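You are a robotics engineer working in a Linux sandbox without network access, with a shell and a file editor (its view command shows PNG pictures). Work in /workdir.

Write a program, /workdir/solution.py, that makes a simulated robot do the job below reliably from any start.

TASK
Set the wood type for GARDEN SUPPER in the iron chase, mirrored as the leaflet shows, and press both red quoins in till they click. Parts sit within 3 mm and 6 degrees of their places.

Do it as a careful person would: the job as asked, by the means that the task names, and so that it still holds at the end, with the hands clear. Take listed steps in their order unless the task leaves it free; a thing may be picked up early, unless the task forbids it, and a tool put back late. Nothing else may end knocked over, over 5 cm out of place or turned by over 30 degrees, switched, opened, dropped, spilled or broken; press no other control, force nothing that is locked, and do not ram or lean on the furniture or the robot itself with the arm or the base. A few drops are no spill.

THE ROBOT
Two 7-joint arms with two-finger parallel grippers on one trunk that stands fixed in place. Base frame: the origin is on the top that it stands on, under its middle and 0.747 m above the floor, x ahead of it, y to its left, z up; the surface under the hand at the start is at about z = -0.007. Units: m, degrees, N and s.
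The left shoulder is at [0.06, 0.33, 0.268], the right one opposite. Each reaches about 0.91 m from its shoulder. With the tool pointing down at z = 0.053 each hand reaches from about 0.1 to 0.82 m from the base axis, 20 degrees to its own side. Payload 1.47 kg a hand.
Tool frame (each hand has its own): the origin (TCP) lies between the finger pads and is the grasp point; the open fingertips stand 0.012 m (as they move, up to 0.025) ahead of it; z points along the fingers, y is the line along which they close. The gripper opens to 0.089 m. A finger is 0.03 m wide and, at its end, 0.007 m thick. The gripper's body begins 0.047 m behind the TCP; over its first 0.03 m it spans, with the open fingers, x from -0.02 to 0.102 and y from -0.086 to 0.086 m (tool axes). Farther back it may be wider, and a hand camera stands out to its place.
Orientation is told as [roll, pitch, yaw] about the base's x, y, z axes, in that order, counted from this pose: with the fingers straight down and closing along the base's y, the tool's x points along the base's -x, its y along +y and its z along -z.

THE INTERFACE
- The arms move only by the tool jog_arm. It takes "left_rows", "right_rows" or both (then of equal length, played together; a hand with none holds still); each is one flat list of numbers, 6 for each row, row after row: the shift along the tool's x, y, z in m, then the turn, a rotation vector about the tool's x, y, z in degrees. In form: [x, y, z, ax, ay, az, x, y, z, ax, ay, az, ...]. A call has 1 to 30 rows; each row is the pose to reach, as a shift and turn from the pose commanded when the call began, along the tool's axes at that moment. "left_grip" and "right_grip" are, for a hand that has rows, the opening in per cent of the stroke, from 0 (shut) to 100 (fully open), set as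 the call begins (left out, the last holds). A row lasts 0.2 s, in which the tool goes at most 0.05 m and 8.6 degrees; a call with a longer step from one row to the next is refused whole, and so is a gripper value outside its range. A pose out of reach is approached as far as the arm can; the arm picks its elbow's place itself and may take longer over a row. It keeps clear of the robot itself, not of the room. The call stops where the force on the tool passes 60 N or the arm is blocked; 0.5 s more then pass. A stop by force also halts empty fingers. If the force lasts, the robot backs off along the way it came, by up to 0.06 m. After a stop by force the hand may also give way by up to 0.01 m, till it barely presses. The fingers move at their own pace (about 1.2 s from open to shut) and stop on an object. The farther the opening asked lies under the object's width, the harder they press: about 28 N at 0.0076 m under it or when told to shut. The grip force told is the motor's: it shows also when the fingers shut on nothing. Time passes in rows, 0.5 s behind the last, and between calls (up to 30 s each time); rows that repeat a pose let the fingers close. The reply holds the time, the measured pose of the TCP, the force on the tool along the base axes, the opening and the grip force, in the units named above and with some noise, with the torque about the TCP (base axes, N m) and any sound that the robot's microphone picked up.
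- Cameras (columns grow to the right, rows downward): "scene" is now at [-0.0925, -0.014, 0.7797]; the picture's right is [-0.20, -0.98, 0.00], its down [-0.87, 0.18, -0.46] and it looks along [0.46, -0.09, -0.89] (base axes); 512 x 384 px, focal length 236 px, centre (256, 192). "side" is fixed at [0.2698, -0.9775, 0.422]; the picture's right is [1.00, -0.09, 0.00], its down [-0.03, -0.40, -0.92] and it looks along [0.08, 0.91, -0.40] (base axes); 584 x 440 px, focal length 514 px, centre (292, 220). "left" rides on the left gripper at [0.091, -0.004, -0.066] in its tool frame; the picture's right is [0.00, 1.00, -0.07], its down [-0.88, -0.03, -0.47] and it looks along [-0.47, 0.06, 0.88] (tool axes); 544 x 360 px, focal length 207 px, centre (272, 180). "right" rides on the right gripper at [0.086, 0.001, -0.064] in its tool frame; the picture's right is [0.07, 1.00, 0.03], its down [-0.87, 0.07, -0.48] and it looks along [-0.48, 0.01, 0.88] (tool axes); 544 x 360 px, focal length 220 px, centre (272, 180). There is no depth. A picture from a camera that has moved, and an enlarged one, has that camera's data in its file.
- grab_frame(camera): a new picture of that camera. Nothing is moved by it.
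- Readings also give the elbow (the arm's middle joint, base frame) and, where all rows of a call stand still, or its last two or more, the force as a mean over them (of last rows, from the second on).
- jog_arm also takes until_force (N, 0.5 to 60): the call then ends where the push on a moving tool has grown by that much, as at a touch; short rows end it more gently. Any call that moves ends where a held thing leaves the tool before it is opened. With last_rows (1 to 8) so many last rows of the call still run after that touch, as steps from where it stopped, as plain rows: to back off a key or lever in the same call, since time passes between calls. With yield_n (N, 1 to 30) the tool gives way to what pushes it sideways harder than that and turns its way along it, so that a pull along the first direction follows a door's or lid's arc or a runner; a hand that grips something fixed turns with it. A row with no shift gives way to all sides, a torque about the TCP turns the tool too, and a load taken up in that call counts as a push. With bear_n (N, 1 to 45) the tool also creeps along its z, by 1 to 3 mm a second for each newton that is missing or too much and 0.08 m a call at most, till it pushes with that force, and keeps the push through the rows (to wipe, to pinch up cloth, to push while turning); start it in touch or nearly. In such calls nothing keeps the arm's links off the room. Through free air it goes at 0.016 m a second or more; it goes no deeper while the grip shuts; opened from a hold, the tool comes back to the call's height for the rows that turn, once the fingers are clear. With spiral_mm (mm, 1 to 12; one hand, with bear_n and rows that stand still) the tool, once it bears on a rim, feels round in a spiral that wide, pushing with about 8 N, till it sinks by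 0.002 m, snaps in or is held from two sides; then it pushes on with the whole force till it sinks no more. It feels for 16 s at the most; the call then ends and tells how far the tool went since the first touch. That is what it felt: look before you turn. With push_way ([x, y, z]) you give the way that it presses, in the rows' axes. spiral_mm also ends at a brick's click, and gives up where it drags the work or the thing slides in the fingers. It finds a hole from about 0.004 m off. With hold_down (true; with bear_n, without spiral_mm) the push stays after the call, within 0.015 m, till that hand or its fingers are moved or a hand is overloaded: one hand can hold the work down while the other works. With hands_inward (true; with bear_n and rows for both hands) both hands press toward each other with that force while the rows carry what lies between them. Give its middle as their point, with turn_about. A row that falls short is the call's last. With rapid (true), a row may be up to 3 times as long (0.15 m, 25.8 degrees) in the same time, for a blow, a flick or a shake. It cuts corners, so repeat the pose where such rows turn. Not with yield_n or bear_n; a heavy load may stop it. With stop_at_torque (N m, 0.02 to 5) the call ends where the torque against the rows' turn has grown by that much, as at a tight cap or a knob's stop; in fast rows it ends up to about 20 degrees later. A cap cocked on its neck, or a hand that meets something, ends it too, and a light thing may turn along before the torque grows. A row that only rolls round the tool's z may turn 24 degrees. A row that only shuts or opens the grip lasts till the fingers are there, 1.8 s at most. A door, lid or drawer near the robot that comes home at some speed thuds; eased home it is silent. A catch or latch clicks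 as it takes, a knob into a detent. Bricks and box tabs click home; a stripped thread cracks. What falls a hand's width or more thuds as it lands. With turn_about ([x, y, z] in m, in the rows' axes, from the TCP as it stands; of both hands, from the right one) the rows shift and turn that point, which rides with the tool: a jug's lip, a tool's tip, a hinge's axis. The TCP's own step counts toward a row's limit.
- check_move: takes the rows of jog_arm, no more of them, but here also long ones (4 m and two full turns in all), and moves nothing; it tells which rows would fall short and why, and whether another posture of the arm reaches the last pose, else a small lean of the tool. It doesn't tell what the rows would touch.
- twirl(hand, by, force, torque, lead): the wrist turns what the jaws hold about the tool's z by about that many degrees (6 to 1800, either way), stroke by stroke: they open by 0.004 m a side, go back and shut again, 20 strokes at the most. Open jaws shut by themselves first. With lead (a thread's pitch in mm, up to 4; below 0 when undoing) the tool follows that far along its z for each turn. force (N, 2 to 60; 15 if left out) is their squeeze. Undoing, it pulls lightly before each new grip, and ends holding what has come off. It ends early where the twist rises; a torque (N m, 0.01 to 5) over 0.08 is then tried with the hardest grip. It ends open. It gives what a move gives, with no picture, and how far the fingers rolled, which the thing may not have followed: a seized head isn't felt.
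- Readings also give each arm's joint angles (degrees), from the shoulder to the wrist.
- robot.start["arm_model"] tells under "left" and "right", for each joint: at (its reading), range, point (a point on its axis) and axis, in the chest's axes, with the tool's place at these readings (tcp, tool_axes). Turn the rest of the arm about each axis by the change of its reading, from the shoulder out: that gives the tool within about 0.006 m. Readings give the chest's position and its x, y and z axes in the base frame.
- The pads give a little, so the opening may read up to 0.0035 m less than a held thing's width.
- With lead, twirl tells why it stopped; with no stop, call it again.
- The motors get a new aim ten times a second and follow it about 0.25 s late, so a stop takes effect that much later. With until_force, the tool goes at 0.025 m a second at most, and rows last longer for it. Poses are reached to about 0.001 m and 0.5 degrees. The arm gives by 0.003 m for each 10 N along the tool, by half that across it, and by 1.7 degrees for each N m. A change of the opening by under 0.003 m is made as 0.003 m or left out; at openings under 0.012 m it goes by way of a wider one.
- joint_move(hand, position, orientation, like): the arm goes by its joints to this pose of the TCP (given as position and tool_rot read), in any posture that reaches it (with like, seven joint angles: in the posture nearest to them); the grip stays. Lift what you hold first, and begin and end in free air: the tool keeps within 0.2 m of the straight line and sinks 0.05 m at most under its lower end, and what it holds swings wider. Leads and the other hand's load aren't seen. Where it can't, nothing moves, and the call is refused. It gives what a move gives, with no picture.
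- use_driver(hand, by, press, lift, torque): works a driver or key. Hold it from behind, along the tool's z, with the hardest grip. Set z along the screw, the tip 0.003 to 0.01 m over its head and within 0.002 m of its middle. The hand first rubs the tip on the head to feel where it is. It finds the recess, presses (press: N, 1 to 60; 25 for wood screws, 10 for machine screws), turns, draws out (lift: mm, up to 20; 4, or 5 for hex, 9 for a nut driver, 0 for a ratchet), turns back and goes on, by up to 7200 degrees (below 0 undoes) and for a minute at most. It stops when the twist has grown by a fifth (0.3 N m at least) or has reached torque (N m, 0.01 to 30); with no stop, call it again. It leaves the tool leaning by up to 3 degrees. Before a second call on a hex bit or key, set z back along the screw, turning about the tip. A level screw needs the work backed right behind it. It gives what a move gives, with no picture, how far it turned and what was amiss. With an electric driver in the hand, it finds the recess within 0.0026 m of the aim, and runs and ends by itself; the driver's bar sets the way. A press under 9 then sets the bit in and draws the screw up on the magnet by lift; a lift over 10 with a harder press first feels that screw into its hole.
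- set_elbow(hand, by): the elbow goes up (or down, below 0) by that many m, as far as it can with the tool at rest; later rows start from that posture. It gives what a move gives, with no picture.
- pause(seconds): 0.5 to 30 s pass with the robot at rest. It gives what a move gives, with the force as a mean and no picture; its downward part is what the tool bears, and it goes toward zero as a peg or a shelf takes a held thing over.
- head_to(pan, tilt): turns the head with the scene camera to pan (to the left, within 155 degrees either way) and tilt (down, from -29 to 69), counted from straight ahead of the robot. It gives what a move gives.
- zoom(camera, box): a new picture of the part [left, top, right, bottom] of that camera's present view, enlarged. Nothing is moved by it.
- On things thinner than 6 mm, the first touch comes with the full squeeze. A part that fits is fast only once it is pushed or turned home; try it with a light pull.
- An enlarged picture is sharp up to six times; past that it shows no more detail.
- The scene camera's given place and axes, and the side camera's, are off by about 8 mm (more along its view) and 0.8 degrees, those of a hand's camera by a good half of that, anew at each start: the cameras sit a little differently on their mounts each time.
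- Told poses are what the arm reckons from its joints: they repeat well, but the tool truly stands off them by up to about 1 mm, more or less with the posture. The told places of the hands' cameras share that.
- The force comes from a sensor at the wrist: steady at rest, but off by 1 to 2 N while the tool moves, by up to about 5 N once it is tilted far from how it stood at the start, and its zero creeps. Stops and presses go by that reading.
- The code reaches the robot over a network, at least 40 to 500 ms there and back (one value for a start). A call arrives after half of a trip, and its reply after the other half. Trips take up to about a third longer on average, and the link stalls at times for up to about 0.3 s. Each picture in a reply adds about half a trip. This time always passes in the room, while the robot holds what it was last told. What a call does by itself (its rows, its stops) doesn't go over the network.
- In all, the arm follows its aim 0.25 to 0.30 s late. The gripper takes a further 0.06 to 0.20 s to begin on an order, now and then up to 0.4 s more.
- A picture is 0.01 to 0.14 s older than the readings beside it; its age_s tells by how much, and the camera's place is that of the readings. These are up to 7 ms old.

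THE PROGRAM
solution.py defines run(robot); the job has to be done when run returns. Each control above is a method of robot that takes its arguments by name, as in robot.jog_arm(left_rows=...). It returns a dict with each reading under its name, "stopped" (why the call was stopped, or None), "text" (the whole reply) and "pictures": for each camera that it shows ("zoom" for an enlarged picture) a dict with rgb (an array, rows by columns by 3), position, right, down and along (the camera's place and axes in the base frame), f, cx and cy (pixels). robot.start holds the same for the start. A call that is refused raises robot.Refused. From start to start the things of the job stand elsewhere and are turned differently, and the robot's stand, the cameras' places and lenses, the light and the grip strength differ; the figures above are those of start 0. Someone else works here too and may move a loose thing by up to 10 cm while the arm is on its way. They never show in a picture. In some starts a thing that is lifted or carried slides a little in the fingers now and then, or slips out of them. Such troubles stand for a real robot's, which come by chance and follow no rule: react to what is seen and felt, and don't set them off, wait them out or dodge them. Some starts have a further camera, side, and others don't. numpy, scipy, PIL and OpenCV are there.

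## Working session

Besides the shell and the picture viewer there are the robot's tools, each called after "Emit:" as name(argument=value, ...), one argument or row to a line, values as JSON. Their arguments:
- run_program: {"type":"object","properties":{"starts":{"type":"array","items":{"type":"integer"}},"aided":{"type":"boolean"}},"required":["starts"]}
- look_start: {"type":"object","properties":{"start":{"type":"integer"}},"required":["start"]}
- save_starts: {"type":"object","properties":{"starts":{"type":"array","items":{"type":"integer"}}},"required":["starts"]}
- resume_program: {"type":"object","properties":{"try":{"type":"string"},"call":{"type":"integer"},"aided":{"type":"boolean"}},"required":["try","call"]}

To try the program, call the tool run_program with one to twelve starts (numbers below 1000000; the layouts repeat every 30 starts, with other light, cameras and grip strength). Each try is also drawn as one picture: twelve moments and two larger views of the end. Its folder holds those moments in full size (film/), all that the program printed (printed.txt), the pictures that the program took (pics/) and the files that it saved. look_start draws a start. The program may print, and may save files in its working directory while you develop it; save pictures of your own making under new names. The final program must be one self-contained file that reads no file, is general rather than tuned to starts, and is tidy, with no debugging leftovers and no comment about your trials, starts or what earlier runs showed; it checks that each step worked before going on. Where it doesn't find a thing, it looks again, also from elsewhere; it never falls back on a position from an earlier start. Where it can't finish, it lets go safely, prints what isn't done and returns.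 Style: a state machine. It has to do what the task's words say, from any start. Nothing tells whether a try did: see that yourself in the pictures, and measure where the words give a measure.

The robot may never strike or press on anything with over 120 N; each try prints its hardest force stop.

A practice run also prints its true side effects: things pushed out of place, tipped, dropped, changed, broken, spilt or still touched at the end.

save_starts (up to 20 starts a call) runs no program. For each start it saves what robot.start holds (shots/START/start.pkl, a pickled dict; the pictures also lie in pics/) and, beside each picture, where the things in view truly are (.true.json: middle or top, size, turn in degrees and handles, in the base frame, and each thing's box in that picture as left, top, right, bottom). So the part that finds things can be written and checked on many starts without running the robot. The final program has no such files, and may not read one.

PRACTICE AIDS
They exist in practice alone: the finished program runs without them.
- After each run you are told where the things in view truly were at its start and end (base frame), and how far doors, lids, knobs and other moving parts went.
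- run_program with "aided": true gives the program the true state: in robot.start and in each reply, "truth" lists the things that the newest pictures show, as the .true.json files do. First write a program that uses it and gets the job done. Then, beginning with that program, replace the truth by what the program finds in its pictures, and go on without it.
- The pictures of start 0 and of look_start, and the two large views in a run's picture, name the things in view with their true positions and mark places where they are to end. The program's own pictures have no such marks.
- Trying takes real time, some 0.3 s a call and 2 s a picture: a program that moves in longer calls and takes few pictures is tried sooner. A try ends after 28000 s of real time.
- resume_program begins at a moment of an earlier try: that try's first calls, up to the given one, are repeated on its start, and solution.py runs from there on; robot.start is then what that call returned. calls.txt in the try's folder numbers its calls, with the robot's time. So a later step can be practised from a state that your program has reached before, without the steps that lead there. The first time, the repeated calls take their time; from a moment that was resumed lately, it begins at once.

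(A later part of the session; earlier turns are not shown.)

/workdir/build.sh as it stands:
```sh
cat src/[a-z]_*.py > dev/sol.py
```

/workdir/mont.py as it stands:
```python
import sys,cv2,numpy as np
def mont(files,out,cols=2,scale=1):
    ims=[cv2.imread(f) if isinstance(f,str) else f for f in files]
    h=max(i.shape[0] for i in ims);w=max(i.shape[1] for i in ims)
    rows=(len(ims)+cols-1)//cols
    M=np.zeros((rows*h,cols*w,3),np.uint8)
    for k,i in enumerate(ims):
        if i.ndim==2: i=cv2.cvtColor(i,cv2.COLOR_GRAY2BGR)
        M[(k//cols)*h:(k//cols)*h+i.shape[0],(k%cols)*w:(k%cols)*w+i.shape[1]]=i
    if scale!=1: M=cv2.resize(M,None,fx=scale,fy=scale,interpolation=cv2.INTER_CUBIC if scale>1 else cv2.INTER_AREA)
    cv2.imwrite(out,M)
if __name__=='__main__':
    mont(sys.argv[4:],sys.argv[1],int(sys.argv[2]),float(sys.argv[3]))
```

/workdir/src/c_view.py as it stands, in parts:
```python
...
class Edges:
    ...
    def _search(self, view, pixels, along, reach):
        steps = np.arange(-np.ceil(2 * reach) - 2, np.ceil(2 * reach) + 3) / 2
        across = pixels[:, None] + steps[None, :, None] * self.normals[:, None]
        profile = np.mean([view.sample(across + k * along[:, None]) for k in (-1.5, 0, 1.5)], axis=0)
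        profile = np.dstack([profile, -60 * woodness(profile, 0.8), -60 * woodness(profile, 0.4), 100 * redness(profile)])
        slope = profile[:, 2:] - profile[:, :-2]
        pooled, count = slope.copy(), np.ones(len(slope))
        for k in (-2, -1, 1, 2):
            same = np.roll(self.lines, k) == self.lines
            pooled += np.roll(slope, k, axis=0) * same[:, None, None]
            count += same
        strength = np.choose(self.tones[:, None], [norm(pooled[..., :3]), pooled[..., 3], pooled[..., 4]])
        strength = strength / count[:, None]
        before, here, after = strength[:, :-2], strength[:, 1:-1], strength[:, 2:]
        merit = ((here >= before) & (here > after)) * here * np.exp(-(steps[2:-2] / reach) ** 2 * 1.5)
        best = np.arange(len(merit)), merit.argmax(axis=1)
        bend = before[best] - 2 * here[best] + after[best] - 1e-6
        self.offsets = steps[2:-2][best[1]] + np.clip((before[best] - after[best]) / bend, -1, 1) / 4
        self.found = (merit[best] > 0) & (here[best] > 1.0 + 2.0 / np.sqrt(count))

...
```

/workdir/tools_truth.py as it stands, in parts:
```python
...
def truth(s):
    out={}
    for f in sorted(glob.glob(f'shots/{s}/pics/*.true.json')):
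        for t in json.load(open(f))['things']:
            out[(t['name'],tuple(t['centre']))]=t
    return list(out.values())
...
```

```bash
cd /workdir && cat src/d_find.py; cat dev/t_find.py
```

```text
# ---------------------------------------------------------------- finding the parts

class Part:
    """A part as it was seen. `faced` tells that its top face was seen, so the pose is known in full."""

    def __init__(self, shape, pose, score, faced=True):
        self.shape, self.kind, self.pose, self.score, self.faced = shape, shape.kind, pose, score, faced

    @property
    def box(self):
        return self.shape.bounds.moved(self.pose)

    @property
    def upright(self):
        return self.faced and self.pose[2, 2] > 0.8

    def coincides(self, other):
        """Whether both are sightings of one thing."""
        return any(a.box.distance([*b.pose[:2, 3], a.pose[2, 3]]) < 1 * MM for a, b in ((self, other), (other, self)))


def distinct(parts):
    kept = []
    for part in sorted(parts, key=lambda p: -p.score):
        if not any(part.coincides(other) for other in kept):
            kept.append(part)
    return kept


def level_map(view, z, step):
    """The view laid out on the level z: the picture, where it is valid, and each pixel's place."""
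    corners = view.on_level(np.array([(0, 0), (0, 1), (1, 0), (1, 1)]) * (view.size - 1), z)
    corners = np.clip(corners, *(view.on_level(view.size / 2, z) + [[-0.3], [0.3]]))
    low, high = corners.min(axis=0), corners.max(axis=0)
    x, y = np.meshgrid(np.arange(low[0], high[0], step), np.arange(low[1], high[1], step))
    places = np.dstack([x, y, np.full_like(x, z)])
    return view.sample(view.project(places)), view.frames(places, 1), places


def peaks(values, width, least, most):
    """Row and column of the highest local maxima."""
    rows, columns = np.nonzero((values == ndimage.maximum_filter(values, width)) & (values > least))
    return sorted(zip(rows, columns), key=lambda at: -values[at])[:most]


TEMPLATE_STEP = 1.25 * MM
TEMPLATE_SLACK = 9  # steps by which a glyph may lie off the place that is searched


@lru_cache(maxsize=None)
def glyph_templates(slope):
    """Every glyph at every turn as seen along y with that slope, in groups of one window size."""
    groups = []
    for width, kinds in ((32, [kind for kind in GLYPHS if kind != "leaf"]), (48, ["leaf"])):
        ticks = (np.arange(2 * width) - width + 0.5) * TEMPLATE_STEP / 2
        grid = np.dstack(np.meshgrid(ticks, ticks))
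        labels, patterns, masks = [], [], []
        for kind in kinds:
            shape = part_shape(kind, 1.0)
            for angle in range(0, 180, 5) if shape.reversible else range(0, 360, 10):
                axes = turn(z=angle)[:2, :2]
                ink, wood = (cv2.resize(cv2.GaussianBlur(m.astype(np.float32), (0, 0), 1.0), (width, width),
                                        interpolation=cv2.INTER_AREA).ravel()
                             for m in shape.face_seen(grid @ axes, np.array([0, slope]) @ axes))
                mask = (ink + wood > 0.75).astype(np.float32)
                labels.append((kind, angle))
                patterns.append(unit((wood - wood @ mask / mask.sum()) * mask))
                masks.append(mask)
        groups.append((width, labels, np.array(patterns), np.array(masks)))
    return groups


def glyph_guesses(view, point, normal, scale):
    """Template matches on the plane through a point, as (correlation, kind, pose of the glyph's top)."""
    sight = point - view.eye
    if unit(sight) @ normal > -0.35:
        return []
    away = unit(sight - normal * (sight @ normal) + np.cross(normal, (1e-6, 2e-6, 3e-6)))
    plane = shift(*point)
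    plane[:3, :3] = np.stack([np.cross(away, normal), away, normal], axis=1)
    step, guesses = TEMPLATE_STEP * scale, []
    for width, labels, patterns, masks in glyph_templates(min(2, round(-2 * (sight @ away) / (sight @ normal)) / 2)):
        side = width + 2 * TEMPLATE_SLACK
        patch = woodness(view.flatten(plane, 2 * side, 2 * side, step / 2))
        patch = cv2.resize(patch - patch.mean(), (side, side), interpolation=cv2.INTER_AREA)
        windows = np.lib.stride_tricks.sliding_window_view(patch, (width, width)).reshape(-1, width * width)
        area = masks.sum(axis=1)
        scatter = windows ** 2 @ masks.T - (windows @ masks.T) ** 2 / area
        match = windows @ patterns.T / np.sqrt(np.maximum(scatter, 0) + 0.03 ** 2 * area)
        for i in np.argsort(-match.max(axis=0))[:6]:
            row, column = np.array(divmod(match[:, i].argmax(), 2 * TEMPLATE_SLACK + 1)) - TEMPLATE_SLACK
            kind, angle = labels[i]
            guesses.append((match[:, i].max(), kind, plane @ shift(column * step, row * step) @ turn(z=angle)))
    return guesses


def glyph_match(view, shape, pose, screens=()):
    """Correlation of the picture with the face of a block at that pose."""
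    eye = apply(inv(pose), view.eye)
    x, y = np.meshgrid(*(np.arange(-h, h, 0.5 * MM) for h in shape.half[:2]))
    points = np.stack([x.ravel(), y.ravel(), np.full(x.size, shape.half[2] + shape.relief)], axis=1)
    ink, wood = shape.face_seen(points, (points - eye)[:, :2] / (eye - points)[:, 2:])
    points = apply(pose, points)
    used = (ink | wood) & view.shows(points, screens)
    if eye[2] < 0 or used.mean() < 0.5:
        return 0.0
    seen, expected = woodness(view.colours(points[used])), wood[used] * 1.0
    return np.mean((seen - seen.mean()) * expected) / (np.hypot(seen.std(), 0.03) * expected.std() + 1e-9)


def identify_block(view, point, normals, scale, loose):
    """The block whose glyph lies near that point and faces about one of these ways, or None."""
    guesses = glyph_guesses(view, point, normals[0], scale)
    if max((guess[0] for guess in guesses), default=0) < 0.45:
        return None
    for normal in normals[1:]:
        guesses += glyph_guesses(view, point, normal, scale)
    guesses.sort(key=lambda guess: -guess[0])
    tried, found = [], []
    for match, kind, top in guesses:
        if match < max(0.6, guesses[0][0] - 0.12) or len(tried) == 4:
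            break
        shape = part_shape(kind, scale)
        if any(kind == k and (shape.reversible or top[:3, 0] @ t[:3, 0] > 0.7) for k, t in tried):
            continue
        tried.append((kind, top))
        pose, share = fit_edges([view], shape, top @ shift(z=-shape.half[2] - shape.relief), 2 * MM, loose)
        found.append(Part(shape, pose, 0.7 * glyph_match(view, shape, pose) + 0.3 * share))
    return max((part for part in found if part.score > 0.66), key=lambda part: part.score, default=None)


def find_blocks(view, table, scale):
    """Blocks that stand with the glyph up, level or leaning."""
    picture, valid, places = level_map(view, table + 3 * MM + 23.3 * MM * scale, 1.0 * MM)
    wood = cv2.GaussianBlur(woodness(picture), (0, 0), 0.9)
    dy, dx = np.gradient(wood) * ndimage.binary_erosion(valid, iterations=3)
    weight = 1 / (dx * dx + dy * dy + 0.06 ** 2)
    xx, xy, yy = (cv2.GaussianBlur(product * weight, (0, 0), 8) for product in (dx * dx, dx * dy, dy * dy))
    busy = (xx + yy) / 2 - np.hypot((xx - yy) / 2, xy)
    normals = unit(np.array([(0, 0, 1), (0.28, 0, 1), (-0.28, 0, 1), (0, 0.28, 1), (0, -0.28, 1)]))
    blocks = []
    for at in peaks(busy * valid, 13, 0.025, 24):
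        if all(block.box.distance(places[at] - (0, 0, 8 * MM)) > 0 for block in blocks):
            block = identify_block(view, places[at], normals, scale, (5, 5, 4, 6, 6, 8))
            blocks += [block] * (block is not None)
    return blocks


def strip_guesses(view, table, scale):
    """Poses of dark bars of a strip's size, best first."""
    step = 1.0 * MM
    half = part_shape("strip", scale).half
    top = table + 4 * MM + 2 * half[2]
    picture, valid, places = level_map(view, top, step)
    shade = cv2.GaussianBlur(np.log(picture[..., 1] + picture[..., 2] + 10), (0, 0), 1.0)
    slopes = np.dstack(np.gradient(shade)[::-1]) * ndimage.binary_erosion(valid, iterations=3)[..., None]
    side = int(np.hypot(*valid.shape))
    middle = (np.array(valid.shape[::-1]) - 1) / 2
    origin = places[0, 0] + (*middle * step, 0)
    length, width = round(2 * half[0] / step), 2 * half[1] / step
    rows, guesses = np.arange(side), []
    for angle in np.arange(0, 180, 2.5):
        plane = shift(*origin) @ turn(z=angle)
        warp = np.c_[plane[:2, :2], middle - plane[:2, :2] @ [side / 2, side / 2]]
        along, across = (np.tanh(cv2.warpAffine((slopes @ plane[:2, k]).astype(np.float32), warp, (side, side),
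                                                flags=cv2.WARP_INVERSE_MAP | cv2.INTER_LINEAR) / 0.07) for k in (0, 1))
        runs = cv2.blur(across * (1 - 0.7 * abs(along)), (length // 3, 1))
        rises, falls = (cv2.dilate(sign * runs, np.ones((3, 1))) for sign in (1, -1))
        eye = apply(inv(plane), view.eye) / step
        flank = (eye[1] + side / 2 - rows) * 2 * half[2] / (view.eye[2] - table)
        upper, lower = (np.clip(np.round(rows + sign * (width / 2 + np.maximum(sign * flank, 0))), 0, side - 1).astype(int)
                        for sign in (1, -1))
        bar = np.minimum(rises[upper], falls[lower])
        thirds = [np.roll(bar, k * (length // 3), axis=1) for k in (-1, 0, 1)]
        score = (np.min(thirds, axis=0) + np.mean(thirds, axis=0)) / 2
        if score.max() > 0.25:
            for row, column in peaks(score, 25, 0.25, 4):
                place = shift((column - side / 2) * step, (row - side / 2) * step, -half[2])
                guesses.append(Part(part_shape("strip", scale), plane @ place, score[row, column]))
    return [guess.pose for guess in distinct(guesses)[:8]]


def strip_match(views, shape, pose, screens=()):
    """How well the pictures show a brown bar with two ends at that pose."""
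    hits, ends, colours = [], [], []
    for view in views:
        edges = Edges(view, shape, pose, 2.5, screens)
        hits.append(edges.hits(1.2))
        ends.append(np.trunc(edges.points[:, 0] / (shape.half[0] - 0.8 * MM)))
        spine = apply(pose, np.linspace(shape.half * (-0.9, 0, 1), shape.half * (0.9, 0, 1), 30))
        colours.append(view.colours(spine)[view.shows(spine, screens)])
    hits, ends, colours = (np.concatenate(column) for column in (hits, ends, colours))
    if len(colours) < 10 or np.median(woodness(colours, 1.0)) < 0.12:
        return 0.0
    return sum(weight * hits[ends == end].sum() / max(6, (ends == end).sum()) for end, weight in ((-1, 0.25), (0, 0.5), (1, 0.25)))


def find_strips(view, table, scale):
    shape, strips = part_shape("strip", scale), []
    for guess in strip_guesses(view, table, scale):
        guess, _ = fit_edges([view], shape, guess, 2.5 * MM, (2, 2, 2, 0.5, 0.5, 2))
        slides = [guess @ shift(x * MM) for x in np.arange(-14, 14.1, min(1, view.pixel_size(guess[:3, 3]) * 1.5 / MM))]
        guess = max(slides, key=lambda pose: strip_match([view], shape, pose))
        pose, _ = fit_edges([view], shape, guess, 2.5 * MM, (4, 4, 3, 2, 2, 2))
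        strips.append(Part(shape, pose, strip_match([view], shape, pose)))
    return [strip for strip in strips if strip.score > 0.55]


def stripe_seen(view, shape, pose):
    """Whether the top face of a quoin at that pose shows and bears the stripe."""
    if unit(apply(inv(pose), view.eye) - (0, 0, shape.half[2]))[2] < 0.2:
        return False
    x = np.linspace(-0.8, 0.8, 15) * STRIPE_HALF[0] * shape.scale
    lanes = [np.median(redness(view.colours(apply(pose, np.c_[x, 0 * x + y * MM, 0 * x + shape.half[2]]))))
             for y in range(-7, 8)]
    return min(lanes[4:11]) < min(max(lanes[:4]), max(lanes[11:])) * 0.5


def find_quoins(view, table, scale):
    """Quoins on any face."""
    shape, quoins = part_shape("quoin", scale), []
    rests = [turn(z=angle) @ roll for angle in (0, -20, 20) for roll in (turn(), turn(x=90))]
    for patch, length, _ in red_patches(view, table + 12 * MM, 3e-4, 32e-4):
        if length > 0.09 or any(quoin.box.distance(patch[:3, 3]) < 0 for quoin in quoins):
            continue
        guesses = [patch @ rest for rest in rests] if length > 0.04 else []
        fits = [fit_edges([view], Silhouette(shape), guess, 5 * MM, (6, 6, 4, 4, 4, 10)) for guess in guesses]
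        pose, share = max(fits, key=lambda fit: fit[1], default=(None, 0))
        if share < 0.55 or not painted_red(view, shape, pose):
            continue
        faces = [pose @ turn(x=angle) for angle in (0, 90, 180, 270) if stripe_seen(view, shape, pose @ turn(x=angle))]
        if faces:
            fits = [fit_edges([view], shape, face, 2.5 * MM, (4, 4, 4, 6, 6, 5)) for face in faces]
            pose, share = max(fits, key=lambda fit: fit[1])
        quoins.append(Part(shape, pose, share, faced=bool(faces)))
    return quoins


def painted_red(view, shape, pose):
    points = apply(pose, np.array(list(itertools.product((-0.85, -0.4, 0, 0.4, 0.85), (-0.6, 0.6), (-0.6, 0.6)))) * shape.half)
    colours = view.colours(points)
    return np.percentile(redness(colours), 70) > 0.5 and np.median(colours[:, 1] - colours[:, 2]) < 0.12 * np.median(colours[:, 0])


class Silhouette:
    """The outline of a part's body alone."""

    def __init__(self, shape):
        self.shape = shape

    def outline(self, eye, coarse):
        return join_lines(self.shape._body_lines(eye))


def find_parts(view, table, scale):
    return distinct(find_blocks(view, table, scale) + find_quoins(view, table, scale) + find_strips(view, table, scale))
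import sys,time,pickle,glob;sys.path.insert(0,'dev');sys.path.insert(0,'.')
from sol import *
from mont import mont
cal=pickle.load(open('dev/cal.pkl','rb'))
def kind(t):
    k=t['name'].replace('letter ','').replace(' block','').replace('spacing ','');return k.upper() if len(k)==1 else k
def draw(v,parts):
    im=np.clip(v.rgb[:,:,::-1],0,255).astype(np.uint8).copy()
    for p in parts:
        for u in v.project(apply(p.pose,p.shape.outline(apply(inv(p.pose),v.eye),0)[0])): cv2.circle(im,(int(round(u[0])),int(round(u[1]))),0,(0,255,0),-1)
        u=v.project(p.pose[:3,3]);cv2.putText(im,'%s %.2f'%(p.kind,p.score),(int(u[0]),int(u[1])-25),0,.5,(0,255,255))
    return im
def cmp(p,T):
    t=min(T[1:],key=lambda t:norm(np.array(t['centre'][:2])-p.pose[:2,3]))
    d=(p.box.pose[:3,3]-t['centre'])*1e3
    if norm(d[:2])>15: return None,'%s? %.2f (%.0f,%.0f)%s'%(p.kind,p.score,*p.pose[:2,3]*1e3,'' if p.upright else ' LYING')
    dy=wrap(yaw_of(p.pose)-t['yaw']);dy=wrap(dy*2)/2 if p.shape.reversible else dy
    dt=np.degrees(np.arccos(min(1,p.pose[2,2])))-t['tilt']
    return (t if kind(t)==p.kind else None,d,dy,dt),'%s%s %.2f d(%.1f,%.1f,%.1f) y%.0f t%.0f/%d'%(p.kind,'' if kind(t)==p.kind else '!='+kind(t),p.score,*d,dy,dt,t['tilt'])
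if __name__=='__main__':
  ims=[]
  for f in sorted(cal):
    Ls=pickle.load(open(f,'rb'));T=Ls[0]['truth'];t0=time.time()
    m,cp,S=cal[f]['left'];sh=ChaseShape(S);table=cp[2,3]-sh.floor
    print(f)
    if 's' in sys.argv[1]:
        Vs=[View(l['pic']) for l in Ls if l['tag']=='tile']
        v=max(Vs,key=lambda v:v.frames(apply(cp,sh.outline(apply(inv(cp),v.eye),0)[0])).mean());p=find_chase(v,sh,cp[2,3])
        v.mount=inv(v.told)@shift(*(cp-p)[:3,3])@v.told
        _,q=fit_edges([v],sh,cp,3*MM,(0,0,0,0,0,0.2,0,8,8,12,.8,.8,.8))
        for u in Vs: u.mount=v.mount
        P=distinct([p for v in Vs for p in find_parts(v,table,S)])
        r=[cmp(p,T) for p in P]
        print('  scene',len(P),round(q,2),round(time.time()-t0),'missing',[(kind(t),t['centre'][:2]) for t in T[1:] if not any(x[0] and x[0][0] is t for x in r)],'min score',min(p.score for p,x in zip(P,r) if x[0]).round(2))
        print('   ','; '.join(x[1] for x in r if not x[0] or not x[0][0] or norm(x[0][1])>8 or abs(x[0][2])>4 or abs(x[0][3])>5))
    if 'h' in sys.argv[1]:
      for l in Ls:
        if 'block' in l['tag'] or 'strip' in l['tag']:
            t0=time.time();v=View(l['pic'],cal[f][l['hand']][0]);P=find_parts(v,table,S)
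            print('  ',l['tag'][:8],round(time.time()-t0,1),'; '.join(cmp(p,T)[1] for p in P));ims.append(draw(v,P))
  pickle.dump(ims,open('/tmp/ims.pkl','wb'))
```

```bash
cd /workdir && cat dev/explib.py; cat dev/collect.py; cat mont.py tools_truth.py; cat dev/t_chase.py
```

```text
import numpy as np, pickle
from scipy.spatial.transform import Rotation as Rot
R0=np.diag([-1.,1,-1])
def rpy(a): return Rot.from_euler('xyz',a,degrees=True).as_matrix()@R0
def torpy(R): return Rot.from_matrix(R@R0).as_euler('xyz',degrees=True)
def proj(p,X):
    d=np.asarray(X)-p['position']; z=d@p['along']
    return np.stack([p['cx']+p['f']*(d@p['right'])/z,p['cy']+p['f']*(d@p['down'])/z],-1)
class Arm:
    def __init__(s,robot,n,log):
        s.r=robot;s.n=n;s.log=log;s.last=robot.start
        s.m=robot.start['arm_model'][n]; s.chest=np.array(robot.start['chest position'])
        r=robot.grab_frame(camera=n); s.last={**s.last,**r}; c=r['pictures'][n]; p,R=s.pose()
        s.cp=R.T@(c['position']-p); s.cR=R.T@np.stack([c['right'],c['down'],c['along']],1); s.c=c
    def pose(s): return np.array(s.last[s.n+'_position']),rpy(s.last[s.n+'_tool_rot'])
    def fk(s,q):
        m=s.m;R=np.eye(3);t=np.zeros(3);P=[];A=[]
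        for i in range(7):
            a=np.array(m['axis'][i]);p=np.array(m['point'][i]);P.append(R@p+t);A.append(R@a)
            Ri=Rot.from_rotvec(a*np.radians(q[i]-m['at'][i])).as_matrix()
            t=t+R@(p-Ri@p);R=R@Ri
        x=R@np.array(m['tcp'])+t
        J=np.array([np.r_[np.cross(a,x-p),a*.2] for p,a in zip(P,A)]).T
        return x+s.chest,R@np.array(m['tool_axes']).T,J
    def ik(s,p,R):
        sg=s.m['axis'][0][2]; d=p-np.array(s.m['point'][0]); best=None
        for q7 in (-120,0,120):
            q=np.array([sg*np.degrees(np.arctan2(d[1],d[0])),10,0,110,0,60,q7],float)
            for it in range(60):
                x,Rr,J=s.fk(q);e=np.r_[p-x,.2*Rot.from_matrix(R@Rr.T).as_rotvec()]
                J[:,2]=0
                dq=np.degrees(J.T@np.linalg.solve(J@J.T+1e-4*np.eye(6),e));q=q+dq*min(1,20/max(abs(dq).max(),1e-9))
            q[6]=(q[6]+180)%360-180
            if best is None or np.linalg.norm(e)<best[0]-1e-5: best=(np.linalg.norm(e),q)
        return best[1]
    def jm(s,p,R):
        p=np.array(p,float);q=np.clip(s.ik(p,R),-174,174)
        s.last=s.r.joint_move(hand=s.n,position=p.tolist(),orientation=torpy(R).tolist(),like=q.tolist())
        if s.last['stopped']: print('jm',p,s.last['stopped'])
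    def go(s,p,R=None,grip=None,step=.04,hold=0,quiet=False,**kw):
        p0,Ra=s.pose()
        d=Ra.T@(np.array(p)-p0);w=np.zeros(3) if R is None else Rot.from_matrix(Ra.T@R).as_rotvec(degrees=True)
        n=min(30-hold,int(max(1,np.ceil(np.linalg.norm(d)/step),np.ceil(np.linalg.norm(w)/8))))
        rows=[np.r_[d,w]*min(1,(i+1)/n) for i in range(n+hold)]
        a={s.n+'_rows':np.concatenate(rows).tolist()}
        if grip is not None: a[s.n+'_grip']=grip
        s.last=s.r.jog_arm(**a,**kw)
        if not quiet: print('go',np.round(p,4),*[s.last[s.n+k] for k in ('_position','_tool_rot','_ft_force','_gripper_width','_grasp_force')],s.last['stopped'],s.last['clock'],[l for l in s.last['text'].split('\n') if not l.startswith(('left','right','chest','head','clock'))])
    def grip(s,g): s.go(s.pose()[0],grip=g)
    def snap(s,tag,X=None,rad=.03):
        if X is None: r=s.r.grab_frame(camera=s.n);pic=r['pictures'][s.n]
        else:
            p,R=s.pose();C=R@s.cR;c=dict(s.c,position=p+R@s.cp,right=C[:,0],down=C[:,1],along=C[:,2])
            uv=proj(c,np.array(X)+rad*np.array([[1,0,0],[-1,0,0],[0,1,0],[0,-1,0],[0,0,.5],[0,0,-.5]]))
            lo=np.clip(uv.min(0),0,[544,360]);hi=np.clip(uv.max(0),0,[544,360])
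            r=s.r.zoom(camera=s.n,box=[int(lo[0]),int(lo[1]),int(hi[0]),int(hi[1])]);pic=r['pictures']['zoom']
        s.last=r={**s.last,**r}
        s.log.append(dict(tag=tag,hand=s.n,pic=pic,pose=s.pose(),truth=r.get('truth'),q=r[s.n+'_joint angles'],w=r[s.n+'_gripper_width']))
import numpy as np, pickle
from scipy.spatial.transform import Rotation as Rot
R0=np.diag([-1.,1,-1])
def rpy(a): return Rot.from_euler('xyz',a,degrees=True).as_matrix()@R0
def torpy(R): return Rot.from_matrix(R@R0).as_euler('xyz',degrees=True)
def proj(p,X):
    d=np.asarray(X)-p['position']; z=d@p['along']
    return np.stack([p['cx']+p['f']*(d@p['right'])/z,p['cy']+p['f']*(d@p['down'])/z],-1)
class Arm:
    def __init__(s,robot,n,log):
        s.r=robot;s.n=n;s.log=log;s.last=robot.start
        s.m=robot.start['arm_model'][n]; s.chest=np.array(robot.start['chest position'])
        r=robot.grab_frame(camera=n); s.last={**s.last,**r}; c=r['pictures'][n]; p,R=s.pose()
        s.cp=R.T@(c['position']-p); s.cR=R.T@np.stack([c['right'],c['down'],c['along']],1); s.c=c
    def pose(s): return np.array(s.last[s.n+'_position']),rpy(s.last[s.n+'_tool_rot'])
    def fk(s,q):
        m=s.m;R=np.eye(3);t=np.zeros(3);P=[];A=[]
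        for i in range(7):
            a=np.array(m['axis'][i]);p=np.array(m['point'][i]);P.append(R@p+t);A.append(R@a)
            Ri=Rot.from_rotvec(a*np.radians(q[i]-m['at'][i])).as_matrix()
            t=t+R@(p-Ri@p);R=R@Ri
        x=R@np.array(m['tcp'])+t
        J=np.array([np.r_[np.cross(a,x-p),a*.2] for p,a in zip(P,A)]).T
        return x+s.chest,R@np.array(m['tool_axes']).T,J
    def ik(s,p,R):
        sg=s.m['axis'][0][2]; d=p-np.array(s.m['point'][0]); best=None
        for q7 in (-120,0,120):
            q=np.array([sg*np.degrees(np.arctan2(d[1],d[0])),10,0,110,0,60,q7],float)
            for it in range(60):
                x,Rr,J=s.fk(q);e=np.r_[p-x,.2*Rot.from_matrix(R@Rr.T).as_rotvec()]
                J[:,2]=0
                dq=np.degrees(J.T@np.linalg.solve(J@J.T+1e-4*np.eye(6),e));q=q+dq*min(1,20/max(abs(dq).max(),1e-9))
            q[6]=(q[6]+180)%360-180
            if best is None or np.linalg.norm(e)<best[0]-1e-5: best=(np.linalg.norm(e),q)
        return best[1]
    def jm(s,p,R):
        p=np.array(p,float);q=np.clip(s.ik(p,R),-174,174)
        s.last=s.r.joint_move(hand=s.n,position=p.tolist(),orientation=torpy(R).tolist(),like=q.tolist())
        if s.last['stopped']: print('jm',p,s.last['stopped'])
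    def go(s,p,R=None,grip=None,step=.04,hold=0,quiet=False,**kw):
        p0,Ra=s.pose()
        d=Ra.T@(np.array(p)-p0);w=np.zeros(3) if R is None else Rot.from_matrix(Ra.T@R).as_rotvec(degrees=True)
        n=min(30-hold,int(max(1,np.ceil(np.linalg.norm(d)/step),np.ceil(np.linalg.norm(w)/8))))
        rows=[np.r_[d,w]*min(1,(i+1)/n) for i in range(n+hold)]
        a={s.n+'_rows':np.concatenate(rows).tolist()}
        if grip is not None: a[s.n+'_grip']=grip
        s.last=s.r.jog_arm(**a,**kw)
        if not quiet: print('go',np.round(p,4),*[s.last[s.n+k] for k in ('_position','_tool_rot','_ft_force','_gripper_width','_grasp_force')],s.last['stopped'],s.last['clock'],[l for l in s.last['text'].split('\n') if not l.startswith(('left','right','chest','head','clock'))])
    def grip(s,g): s.go(s.pose()[0],grip=g)
    def snap(s,tag,X=None,rad=.03):
        if X is None: r=s.r.grab_frame(camera=s.n);pic=r['pictures'][s.n]
        else:
            p,R=s.pose();C=R@s.cR;c=dict(s.c,position=p+R@s.cp,right=C[:,0],down=C[:,1],along=C[:,2])
            uv=proj(c,np.array(X)+rad*np.array([[1,0,0],[-1,0,0],[0,1,0],[0,-1,0],[0,0,.5],[0,0,-.5]]))
            lo=np.clip(uv.min(0),0,[544,360]);hi=np.clip(uv.max(0),0,[544,360])
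            r=s.r.zoom(camera=s.n,box=[int(lo[0]),int(lo[1]),int(hi[0]),int(hi[1])]);pic=r['pictures']['zoom']
        s.last=r={**s.last,**r}
        s.log.append(dict(tag=tag,hand=s.n,pic=pic,pose=s.pose(),truth=r.get('truth'),q=r[s.n+'_joint angles'],w=r[s.n+'_gripper_width']))
import time
def run(robot):
    log=[];t0=time.time()
    L=Arm(robot,'left',log);A=Arm(robot,'right',log)
    T=robot.start['truth']
    park=lambda H:H.jm([.33,.43 if H is L else -.43,.28],rpy([0,0,180]))
    try:
        park(L);park(A)
        r=robot.grab_frame(camera='scene');sc=r['pictures']['scene'];log.append(dict(tag='scene',pic=sc,truth=T))
        for x in (.07,.27,.48):
            for y in (.4,.16,-.08,-.32,-.54):
                uv=proj(sc,np.array([[x+a,y+b,0] for a in (-.125,.125) for b in (-.15,.15)]))
                lo=np.clip(uv.min(0),0,[512,384]);hi=np.clip(uv.max(0),0,[512,384])
                r=robot.zoom(camera='scene',box=[int(v) for v in (*lo,*hi)]);log.append(dict(tag='tile',pic=r['pictures']['zoom']))
        ch=[t for t in T if t['name']=='iron chase'][0];c=np.array(ch['centre'])
        rng=np.random.default_rng(0)
        for H in (L,A):
            for yaw,h,tilt in ((90,.10,0),(90,.17,25),(180,.10,28),(180,.2,0),(-90,.10,0),(-90,.17,25)):
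                R=rpy([0,0,yaw+ch['yaw']+90])@Rot.from_euler('y',tilt,degrees=True).as_matrix()
                al=R@H.cR[:,2]; cam=c+al*(h+.07)/al[2]*[.7,.7,1]
                try: H.jm(cam-R@H.cp,R);H.snap('chasez',c,.13)
                except robot.Refused as e: print(yaw,h,tilt,e)
            mine=[t for t in T if t is not ch and (t['centre'][1]>0)==(H is L) and t['centre'][0]>.2]
            mine.sort(key=lambda t:-t['tilt']-(' s ' in t['name'])*5-('strip' in t['name'])*4+rng.random())
            for t in mine[:5]:
                X=np.array(t['centre'])
                R=rpy([0,0,t['yaw']+180*rng.integers(2)])
                try: H.jm(X+[0,0,.08]-R[:,0]*.02,R)
                except robot.Refused as e: continue
                H.snap(t['name'],X,max(t['size'])*.6+.03)
            park(H)
    finally:
        pickle.dump(log,open('log.pkl','wb'));print(time.time()-t0)
import sys,cv2,numpy as np
def mont(files,out,cols=2,scale=1):
    ims=[cv2.imread(f) if isinstance(f,str) else f for f in files]
    h=max(i.shape[0] for i in ims);w=max(i.shape[1] for i in ims)
    rows=(len(ims)+cols-1)//cols
    M=np.zeros((rows*h,cols*w,3),np.uint8)
    for k,i in enumerate(ims):
        if i.ndim==2: i=cv2.cvtColor(i,cv2.COLOR_GRAY2BGR)
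        M[(k//cols)*h:(k//cols)*h+i.shape[0],(k%cols)*w:(k%cols)*w+i.shape[1]]=i
    if scale!=1: M=cv2.resize(M,None,fx=scale,fy=scale,interpolation=cv2.INTER_CUBIC if scale>1 else cv2.INTER_AREA)
    cv2.imwrite(out,M)
if __name__=='__main__':
    mont(sys.argv[4:],sys.argv[1],int(sys.argv[2]),float(sys.argv[3]))
import json,glob,sys
def truth(s):
    out={}
    for f in sorted(glob.glob(f'shots/{s}/pics/*.true.json')):
        for t in json.load(open(f))['things']:
            out[(t['name'],tuple(t['centre']))]=t
    return list(out.values())
if __name__=='__main__':
    for s in range(30):
        T=truth(s)
        print('start',s,len(T), len(glob.glob(f'shots/{s}/pics/*.true.json')))
        for t in sorted(T,key=lambda t:t['name']):
            if len(sys.argv)>1 and s>int(sys.argv[1]): continue
            print('   ',t['name'],t['centre'],t['size'],t['yaw'],t['tilt'],t['foot_top_z'], {k:v for k,v in t.items() if k not in ('name','centre','size','yaw','tilt','foot_top_z','box')})
import sys,time,pickle,glob;sys.path.insert(0,'dev')
from sol import *
out={}
for f in sorted(glob.glob('runs/009*/log.pkl')):
    Ls=pickle.load(open(f,'rb'));T=Ls[0]['truth'][0];t0=time.time()
    print(f,T['centre'],T['yaw'],T['size'][0]/.17,T['foot_top_z'])
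    sh=ChaseShape(1.)
    for l in Ls:
        if l['tag'] in('scene','tile'):
            p=find_chase(View(l['pic']),sh,.003)
            if p is not None: print('  ',l['tag'],p[:3,3].round(4),yaw_of(p).round(1))
    out[f]={}
    for h in ('left','right'):
        Vs=[View(l['pic']) for l in Ls if l['tag']=='chasez' and l['hand']==h]
        n=sum(find_chase(v,sh,.003) is not None for v in Vs)
        p,s,q=calibrate(Vs,sh,.003);m=Vs[0].mount
        out[f][h]=(m,p,s)
        print('  ',h,n,len(Vs),(p[:3,3]*1e3).round(2),yaw_of(p).round(2),round(s,4),round(q,2),(m[:3,3]*1e3).round(1),rotvec(m).round(2),round(time.time()-t0,1))
pickle.dump(out,open('dev/cal.pkl','wb'))
```

```bash
cd /workdir && sed -i 's/\[norm(pooled\[..., :3\]), pooled\[..., 3\], pooled\[..., 4\]\]/[norm(pooled[..., :3]), *np.moveaxis(pooled[..., 3:], -1, 0)]/' src/c_view.py && sh build.sh && python3 dev/t_find.py h
```

```text
runs/009_start0/log.pkl
   letter s 0.8 S 0.88 d(0.3,0.1,-0.1) y1 t1/0
   leaf blo 0.5 leaf 0.81 d(-1.5,1.0,-2.4) y-0 t3/0
   letter e 0.2 E 0.82 d(0.3,-1.5,-1.9) y1 t1/0
   letter r 0.3 R 0.86 d(-0.4,0.0,0.4) y0 t1/0
   letter p 0.2 P 0.87 d(0.1,-0.5,-0.9) y-0 t1/0
   letter p 0.2 P 0.86 d(0.5,0.2,-2.7) y-0 t-2/13
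   spacing  1.1 strip 0.95 d(-1.2,-1.2,-2.2) y0 t2/0; daisy? 0.67 (328,-445)
   spacing  1.2 strip 0.98 d(0.9,1.3,-1.6) y-1 t1/0; strip 0.70 d(1.0,-1.4,-3.4) y-0 t1/0
   leaf blo 0.5 E? 0.84 (497,9)
   letter a 0.1 A 0.91 d(0.2,-0.8,0.1) y-0 t0/0
runs/009_start13/log.pkl
   leaf blo 0.5 
   letter a 0.3 A 0.86 d(-0.1,1.4,-2.7) y-0 t-2/13
   letter n 0.3 N 0.82 d(-0.6,-1.7,-2.9) y1 t3/0
   letter r 0.3 R 0.88 d(0.1,0.8,-1.9) y-1 t1/0
   letter u 0.4 U 0.88 d(-0.1,0.2,-0.6) y-0 t0/0
   letter s 0.3 S 0.90 d(0.0,0.8,-0.1) y-0 t0/0
   spacing  1.0 strip? 0.65 (373,-226)
   spacing  1.9 quoin? 0.96 (294,-279); S 0.79 d(1.7,1.7,-0.6) y0 t1/0; strip 0.74 d(2.7,2.5,-1.9) y-0 t1/0; P? 0.67 (398,-157); strip 0.65 d(13.3,-0.7,-2.3) y1 t1/0
   letter d 0.2 D 0.75 d(2.6,2.2,0.3) y-9 t18/0
runs/009_start15/log.pkl
   letter n 0.2 N 0.86 d(-4.8,1.6,-5.4) y2 t3/15
   letter s 0.1 S 0.88 d(-0.4,0.4,-0.7) y-0 t1/0
   leaf blo 0.2 
   letter r 0.5 R 0.85 d(-1.7,0.4,-1.9) y1 t1/0
   letter p 0.1 P 0.90 d(-1.4,0.1,-0.6) y-0 t0/0
   spacing  0.8 quoin? 1.00 (206,-362); A 0.77 d(-5.3,-1.0,-9.3) y-8 t13/0; daisy? 0.69 (447,-354); daisy? 0.69 (275,-386)
   spacing  0.9 daisy? 0.70 (364,-301); daisy? 0.69 (528,-368); strip? 0.56 (334,-272)
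   letter u 0.3 U 0.91 d(-0.4,-0.4,-0.6) y1 t0/0
   letter e 0.1 E 0.85 d(-0.4,0.6,-0.4) y0 t0/0
   leaf blo 0.4 leaf 0.80 d(-2.2,2.7,-3.5) y-0 t6/0
runs/009_start19/log.pkl
   letter s 0.2 S 0.86 d(1.2,-0.9,0.3) y-0 t1/0
   letter e 0.4 E 0.87 d(1.6,0.5,-0.8) y-0 t0/0; D 0.82 d(-0.7,1.7,-1.4) y2 t13/0
   letter d 0.6 D 0.93 d(1.3,-0.2,0.1) y-0 t0/0
   letter r 0.1 R 0.84 d(-0.1,0.4,0.5) y0 t1/0
   letter g 0.8 G 0.87 d(0.3,-1.1,-0.3) y-0 t1/0
   spacing  1.6 daisy 0.87 d(-1.0,0.5,-4.3) y1 t2/0; daisy? 0.73 (418,-213); strip 0.61 d(11.2,-9.3,-4.8) y0 t0/0
   letter p 0.1 P 0.85 d(-0.9,-0.2,-1.1) y0 t2/0
   daisy bl 0.4 daisy 0.87 d(1.2,-0.5,-2.9) y1 t3/0
runs/009_start29/log.pkl
   letter p 0.5 P 0.86 d(0.2,0.6,-1.2) y-0 t2/0
   letter n 0.2 N 0.83 d(2.9,-3.4,-6.2) y-1 t7/0
   letter d 0.2 N 0.83 d(0.4,7.9,-9.9) y0 t9/0; D 0.82 d(1.5,1.2,-2.4) y-0 t2/0
   letter g 0.2 G 0.80 d(1.5,2.2,-3.1) y2 t3/0
   letter a 0.4 A 0.78 d(-2.1,1.6,-3.2) y-11 t3/19
   spacing  1.3 strip 0.88 d(2.6,3.1,0.8) y-1 t-3/4; P? 0.68 (427,-93)
   spacing  1.4 P 0.81 d(0.1,-1.4,-0.6) y-1 t4/0
   letter u 0.5 U 0.83 d(0.9,0.3,2.1) y-0 t0/0
   letter e 0.1 E 0.81 d(0.7,0.5,1.3) y-0 t1/0
runs/009_start6/log.pkl
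   letter n 0.3 N 0.78 d(-0.2,-0.2,-0.4) y-1 t1/0
   letter e 0.3 U 0.84 d(0.8,-0.6,-0.7) y-1 t2/0; E 0.82 d(0.2,-1.0,-0.4) y-0 t1/0
   letter d 0.3 D 0.83 d(-1.4,0.9,-1.7) y1 t4/0
   letter u 0.5 U 0.85 d(0.5,1.9,-2.1) y1 t5/0
   letter a 0.2 A 0.82 d(-0.6,1.3,-1.9) y-0 t2/0
   spacing  1.5 quoin? 0.93 (437,-280); strip 0.80 d(10.8,-7.8,-16.5) y-1 t2/0; R 0.75 d(-1.4,1.7,1.3) y-2 t3/0
   spacing  2.1 strip 1.00 d(-0.4,0.8,-2.6) y-0 t2/0; quoin? 0.88 (459,-137) LYING; strip? 0.61 (416,52)
   letter r 0.1 R 0.82 d(-0.4,-0.6,-0.7) y-1 t2/0
```

View /workdir/start0/pics/000_scene.png

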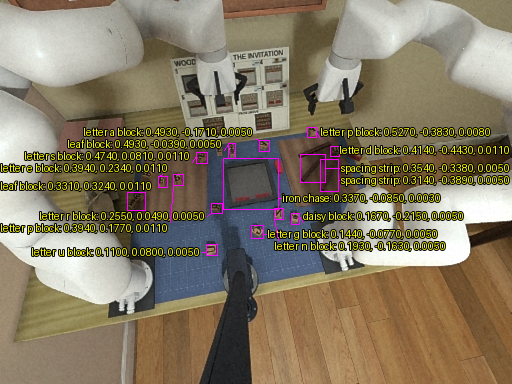

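```bash
cd /workdir && python3 -c "
import pickle
from mont import mont
ims=pickle.load(open('/tmp/ims.pkl','rb'))
print(len(ims))
mont([ims[i] for i in (1,8,10,18,38,41)],'/tmp/m.png',3,1)"
```

```text
54
```

View /tmp/m.png

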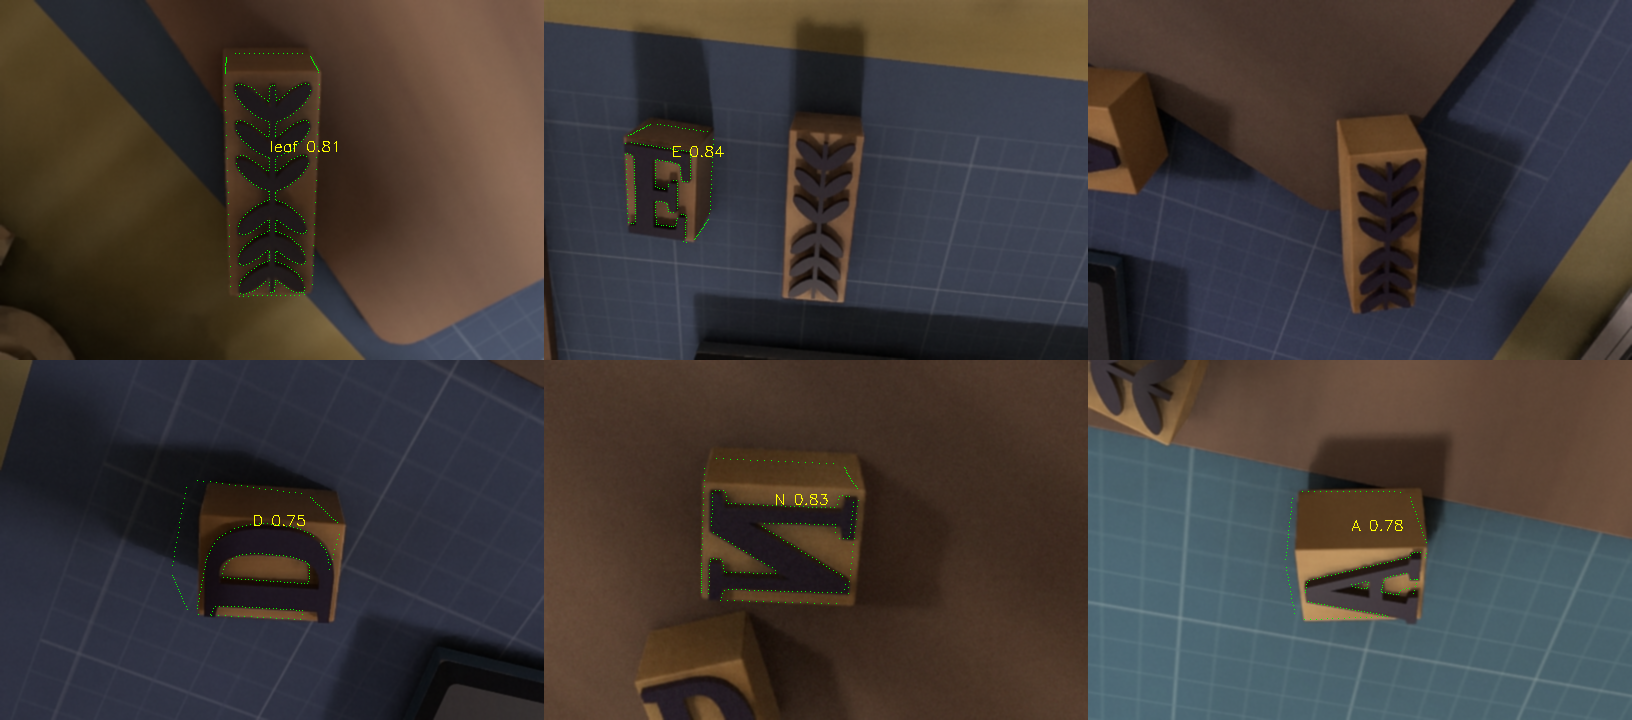

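```bash
cd /workdir && python3 -c "
from tools_truth import truth
import numpy as np,pickle
L=[];M=[];X=[]
for s in range(30):
    T=truth(s)
    for t in T:
        c=np.array(t['centre'])
        d=min(np.hypot(c[0]-.06,c[1]-y) for y in (.33,-.33))
        L.append((round(float(d),3),s,t['name'][:8],t['centre'][:2]))
        M.append((round(float(np.hypot(c[0]+.05,c[1])),3),s,t['name'][:8],t['centre'][:2]))
print(sorted(L)[:22]);print(sorted(M)[:8]); print(sum(l[0]<.18 for l in L),len(L))
st=pickle.load(open('shots/0/start.pkl','rb'))
print(st['arm_model']['left']);print(st['arm_model']['right'])
print(st.keys())
"
python3 mont.py /tmp/m.png 3 1 shots/{3,8,13,17,22,26}/pics/000_scene.png
```

```text
[(0.082, 2, 'daisy bl', [0.092, -0.255]), (0.085, 27, 'letter n', [0.099, 0.254]), (0.098, 13, 'daisy bl', [0.1, -0.241]), (0.099, 15, 'letter g', [0.154, 0.362]), (0.1, 2, 'letter u', [0.105, 0.241]), (0.101, 5, 'daisy bl', [0.069, -0.229]), (0.109, 6, 'letter s', [0.166, -0.306]), (0.111, 28, 'letter d', [0.084, 0.222]), (0.112, 13, 'letter e', [0.169, -0.305]), (0.116, 4, 'letter r', [0.175, 0.344]), (0.12, 18, 'spacing ', [0.171, -0.375]), (0.123, 22, 'letter a', [0.177, -0.292]), (0.124, 16, 'letter n', [0.18, 0.362]), (0.124, 20, 'letter e', [0.099, -0.448]), (0.126, 27, 'letter p', [0.171, -0.271]), (0.127, 19, 'spacing ', [0.127, -0.222]), (0.128, 4, 'letter u', [0.068, 0.202]), (0.128, 18, 'letter n', [0.134, 0.226]), (0.13, 24, 'letter d', [0.19, -0.33]), (0.133, 13, 'letter p', [0.163, 0.246]), (0.137, 15, 'daisy bl', [0.083, -0.195]), (0.138, 20, 'letter r', [0.149, -0.224])]
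[(0.134, 16, 'letter p', [0.084, -0.006]), (0.137, 14, 'letter p', [0.087, 0.005]), (0.149, 10, 'letter n', [-0.008, 0.143]), (0.154, 24, 'letter u', [0.102, -0.022]), (0.155, 21, 'letter r', [0.103, 0.022]), (0.157, 19, 'letter a', [0.099, -0.051]), (0.171, 7, 'leaf blo', [0.119, -0.023]), (0.172, 7, 'letter n', [0.117, 0.04])]
53 480
{'at': [27.7, 18.03, 13.58, 90.4, -4.39, 72.09, -138.0], 'range': [[-175.0, 175.0], [-116.0, 118.0], [-175.0, 175.0], [-3.0, 181.0], [-175.0, 175.0], [-95.0, 178.0], [-175.0, 175.0]], 'point': [[0.06, 0.33, 0.0], [0.06, 0.33, 0.0], [0.1403, 0.2878, 0.2786], [0.1775, 0.2544, 0.2628], [0.4414, 0.0249, 0.231], [0.4414, 0.0249, 0.231], [0.4979, -0.026, 0.134]], 'axis': [[0.0, 0.0, -1.0], [0.4648, 0.8854, 0.0], [-0.2741, 0.1439, -0.9509], [0.6495, 0.7569, -0.0727], [-0.7073, 0.6365, 0.3076], [0.669, 0.7433, 0.0002], [0.0, -0.0002, 1.0]], 'slides': [False, False, False, False, False, False, False], 'tcp': [0.4979, -0.0259, -0.0158], 'tool_axes': [[-1.0, -0.0003, 0.0], [-0.0003, 1.0, 0.0002], [0.0, 0.0002, -1.0]]}
{'at': [69.87, -49.05, -53.95, 133.03, -38.11, 82.98, -146.53], 'range': [[-175.0, 175.0], [-116.0, 118.0], [-175.0, 175.0], [-3.0, 181.0], [-175.0, 175.0], [-95.0, 178.0], [-175.0, 175.0]], 'point': [[0.06, -0.33, 0.0], [0.06, -0.33, 0.0], [-0.0162, -0.5378, 0.1921], [0.0307, -0.5334, 0.2154], [0.3471, -0.3824, 0.2341], [0.3471, -0.3824, 0.2341], [0.4107, -0.3408, 0.1371]], 'axis': [[0.0, 0.0, 1.0], [-0.9389, 0.3442, 0.0], [-0.2599, -0.7092, 0.6554], [-0.3702, 0.7, 0.6106], [0.8293, 0.5453, -0.1223], [-0.5496, 0.8354, -0.0024], [0.0012, -0.002, -1.0]], 'slides': [False, False, False, False, False, False, False], 'tcp': [0.4109, -0.3411, -0.0127], 'tool_axes': [[-1.0, 0.0022, -0.0012], [0.0022, 1.0, -0.002], [0.0012, -0.002, -1.0]]}
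dict_keys(['stopped', 'text', 'clock', 'left_position', 'left_tool_rot', 'left_ft_force', 'left_torque', 'left_gripper_width', 'left_grasp_force', 'left_joint angles', 'left_elbow', 'right_position', 'right_tool_rot', 'right_ft_force', 'right_torque', 'right_gripper_width', 'right_grasp_force', 'right_joint angles', 'right_elbow', 'chest position', 'chest axes', 'head pan, tilt', 'pictures', 'arm_model'])
```

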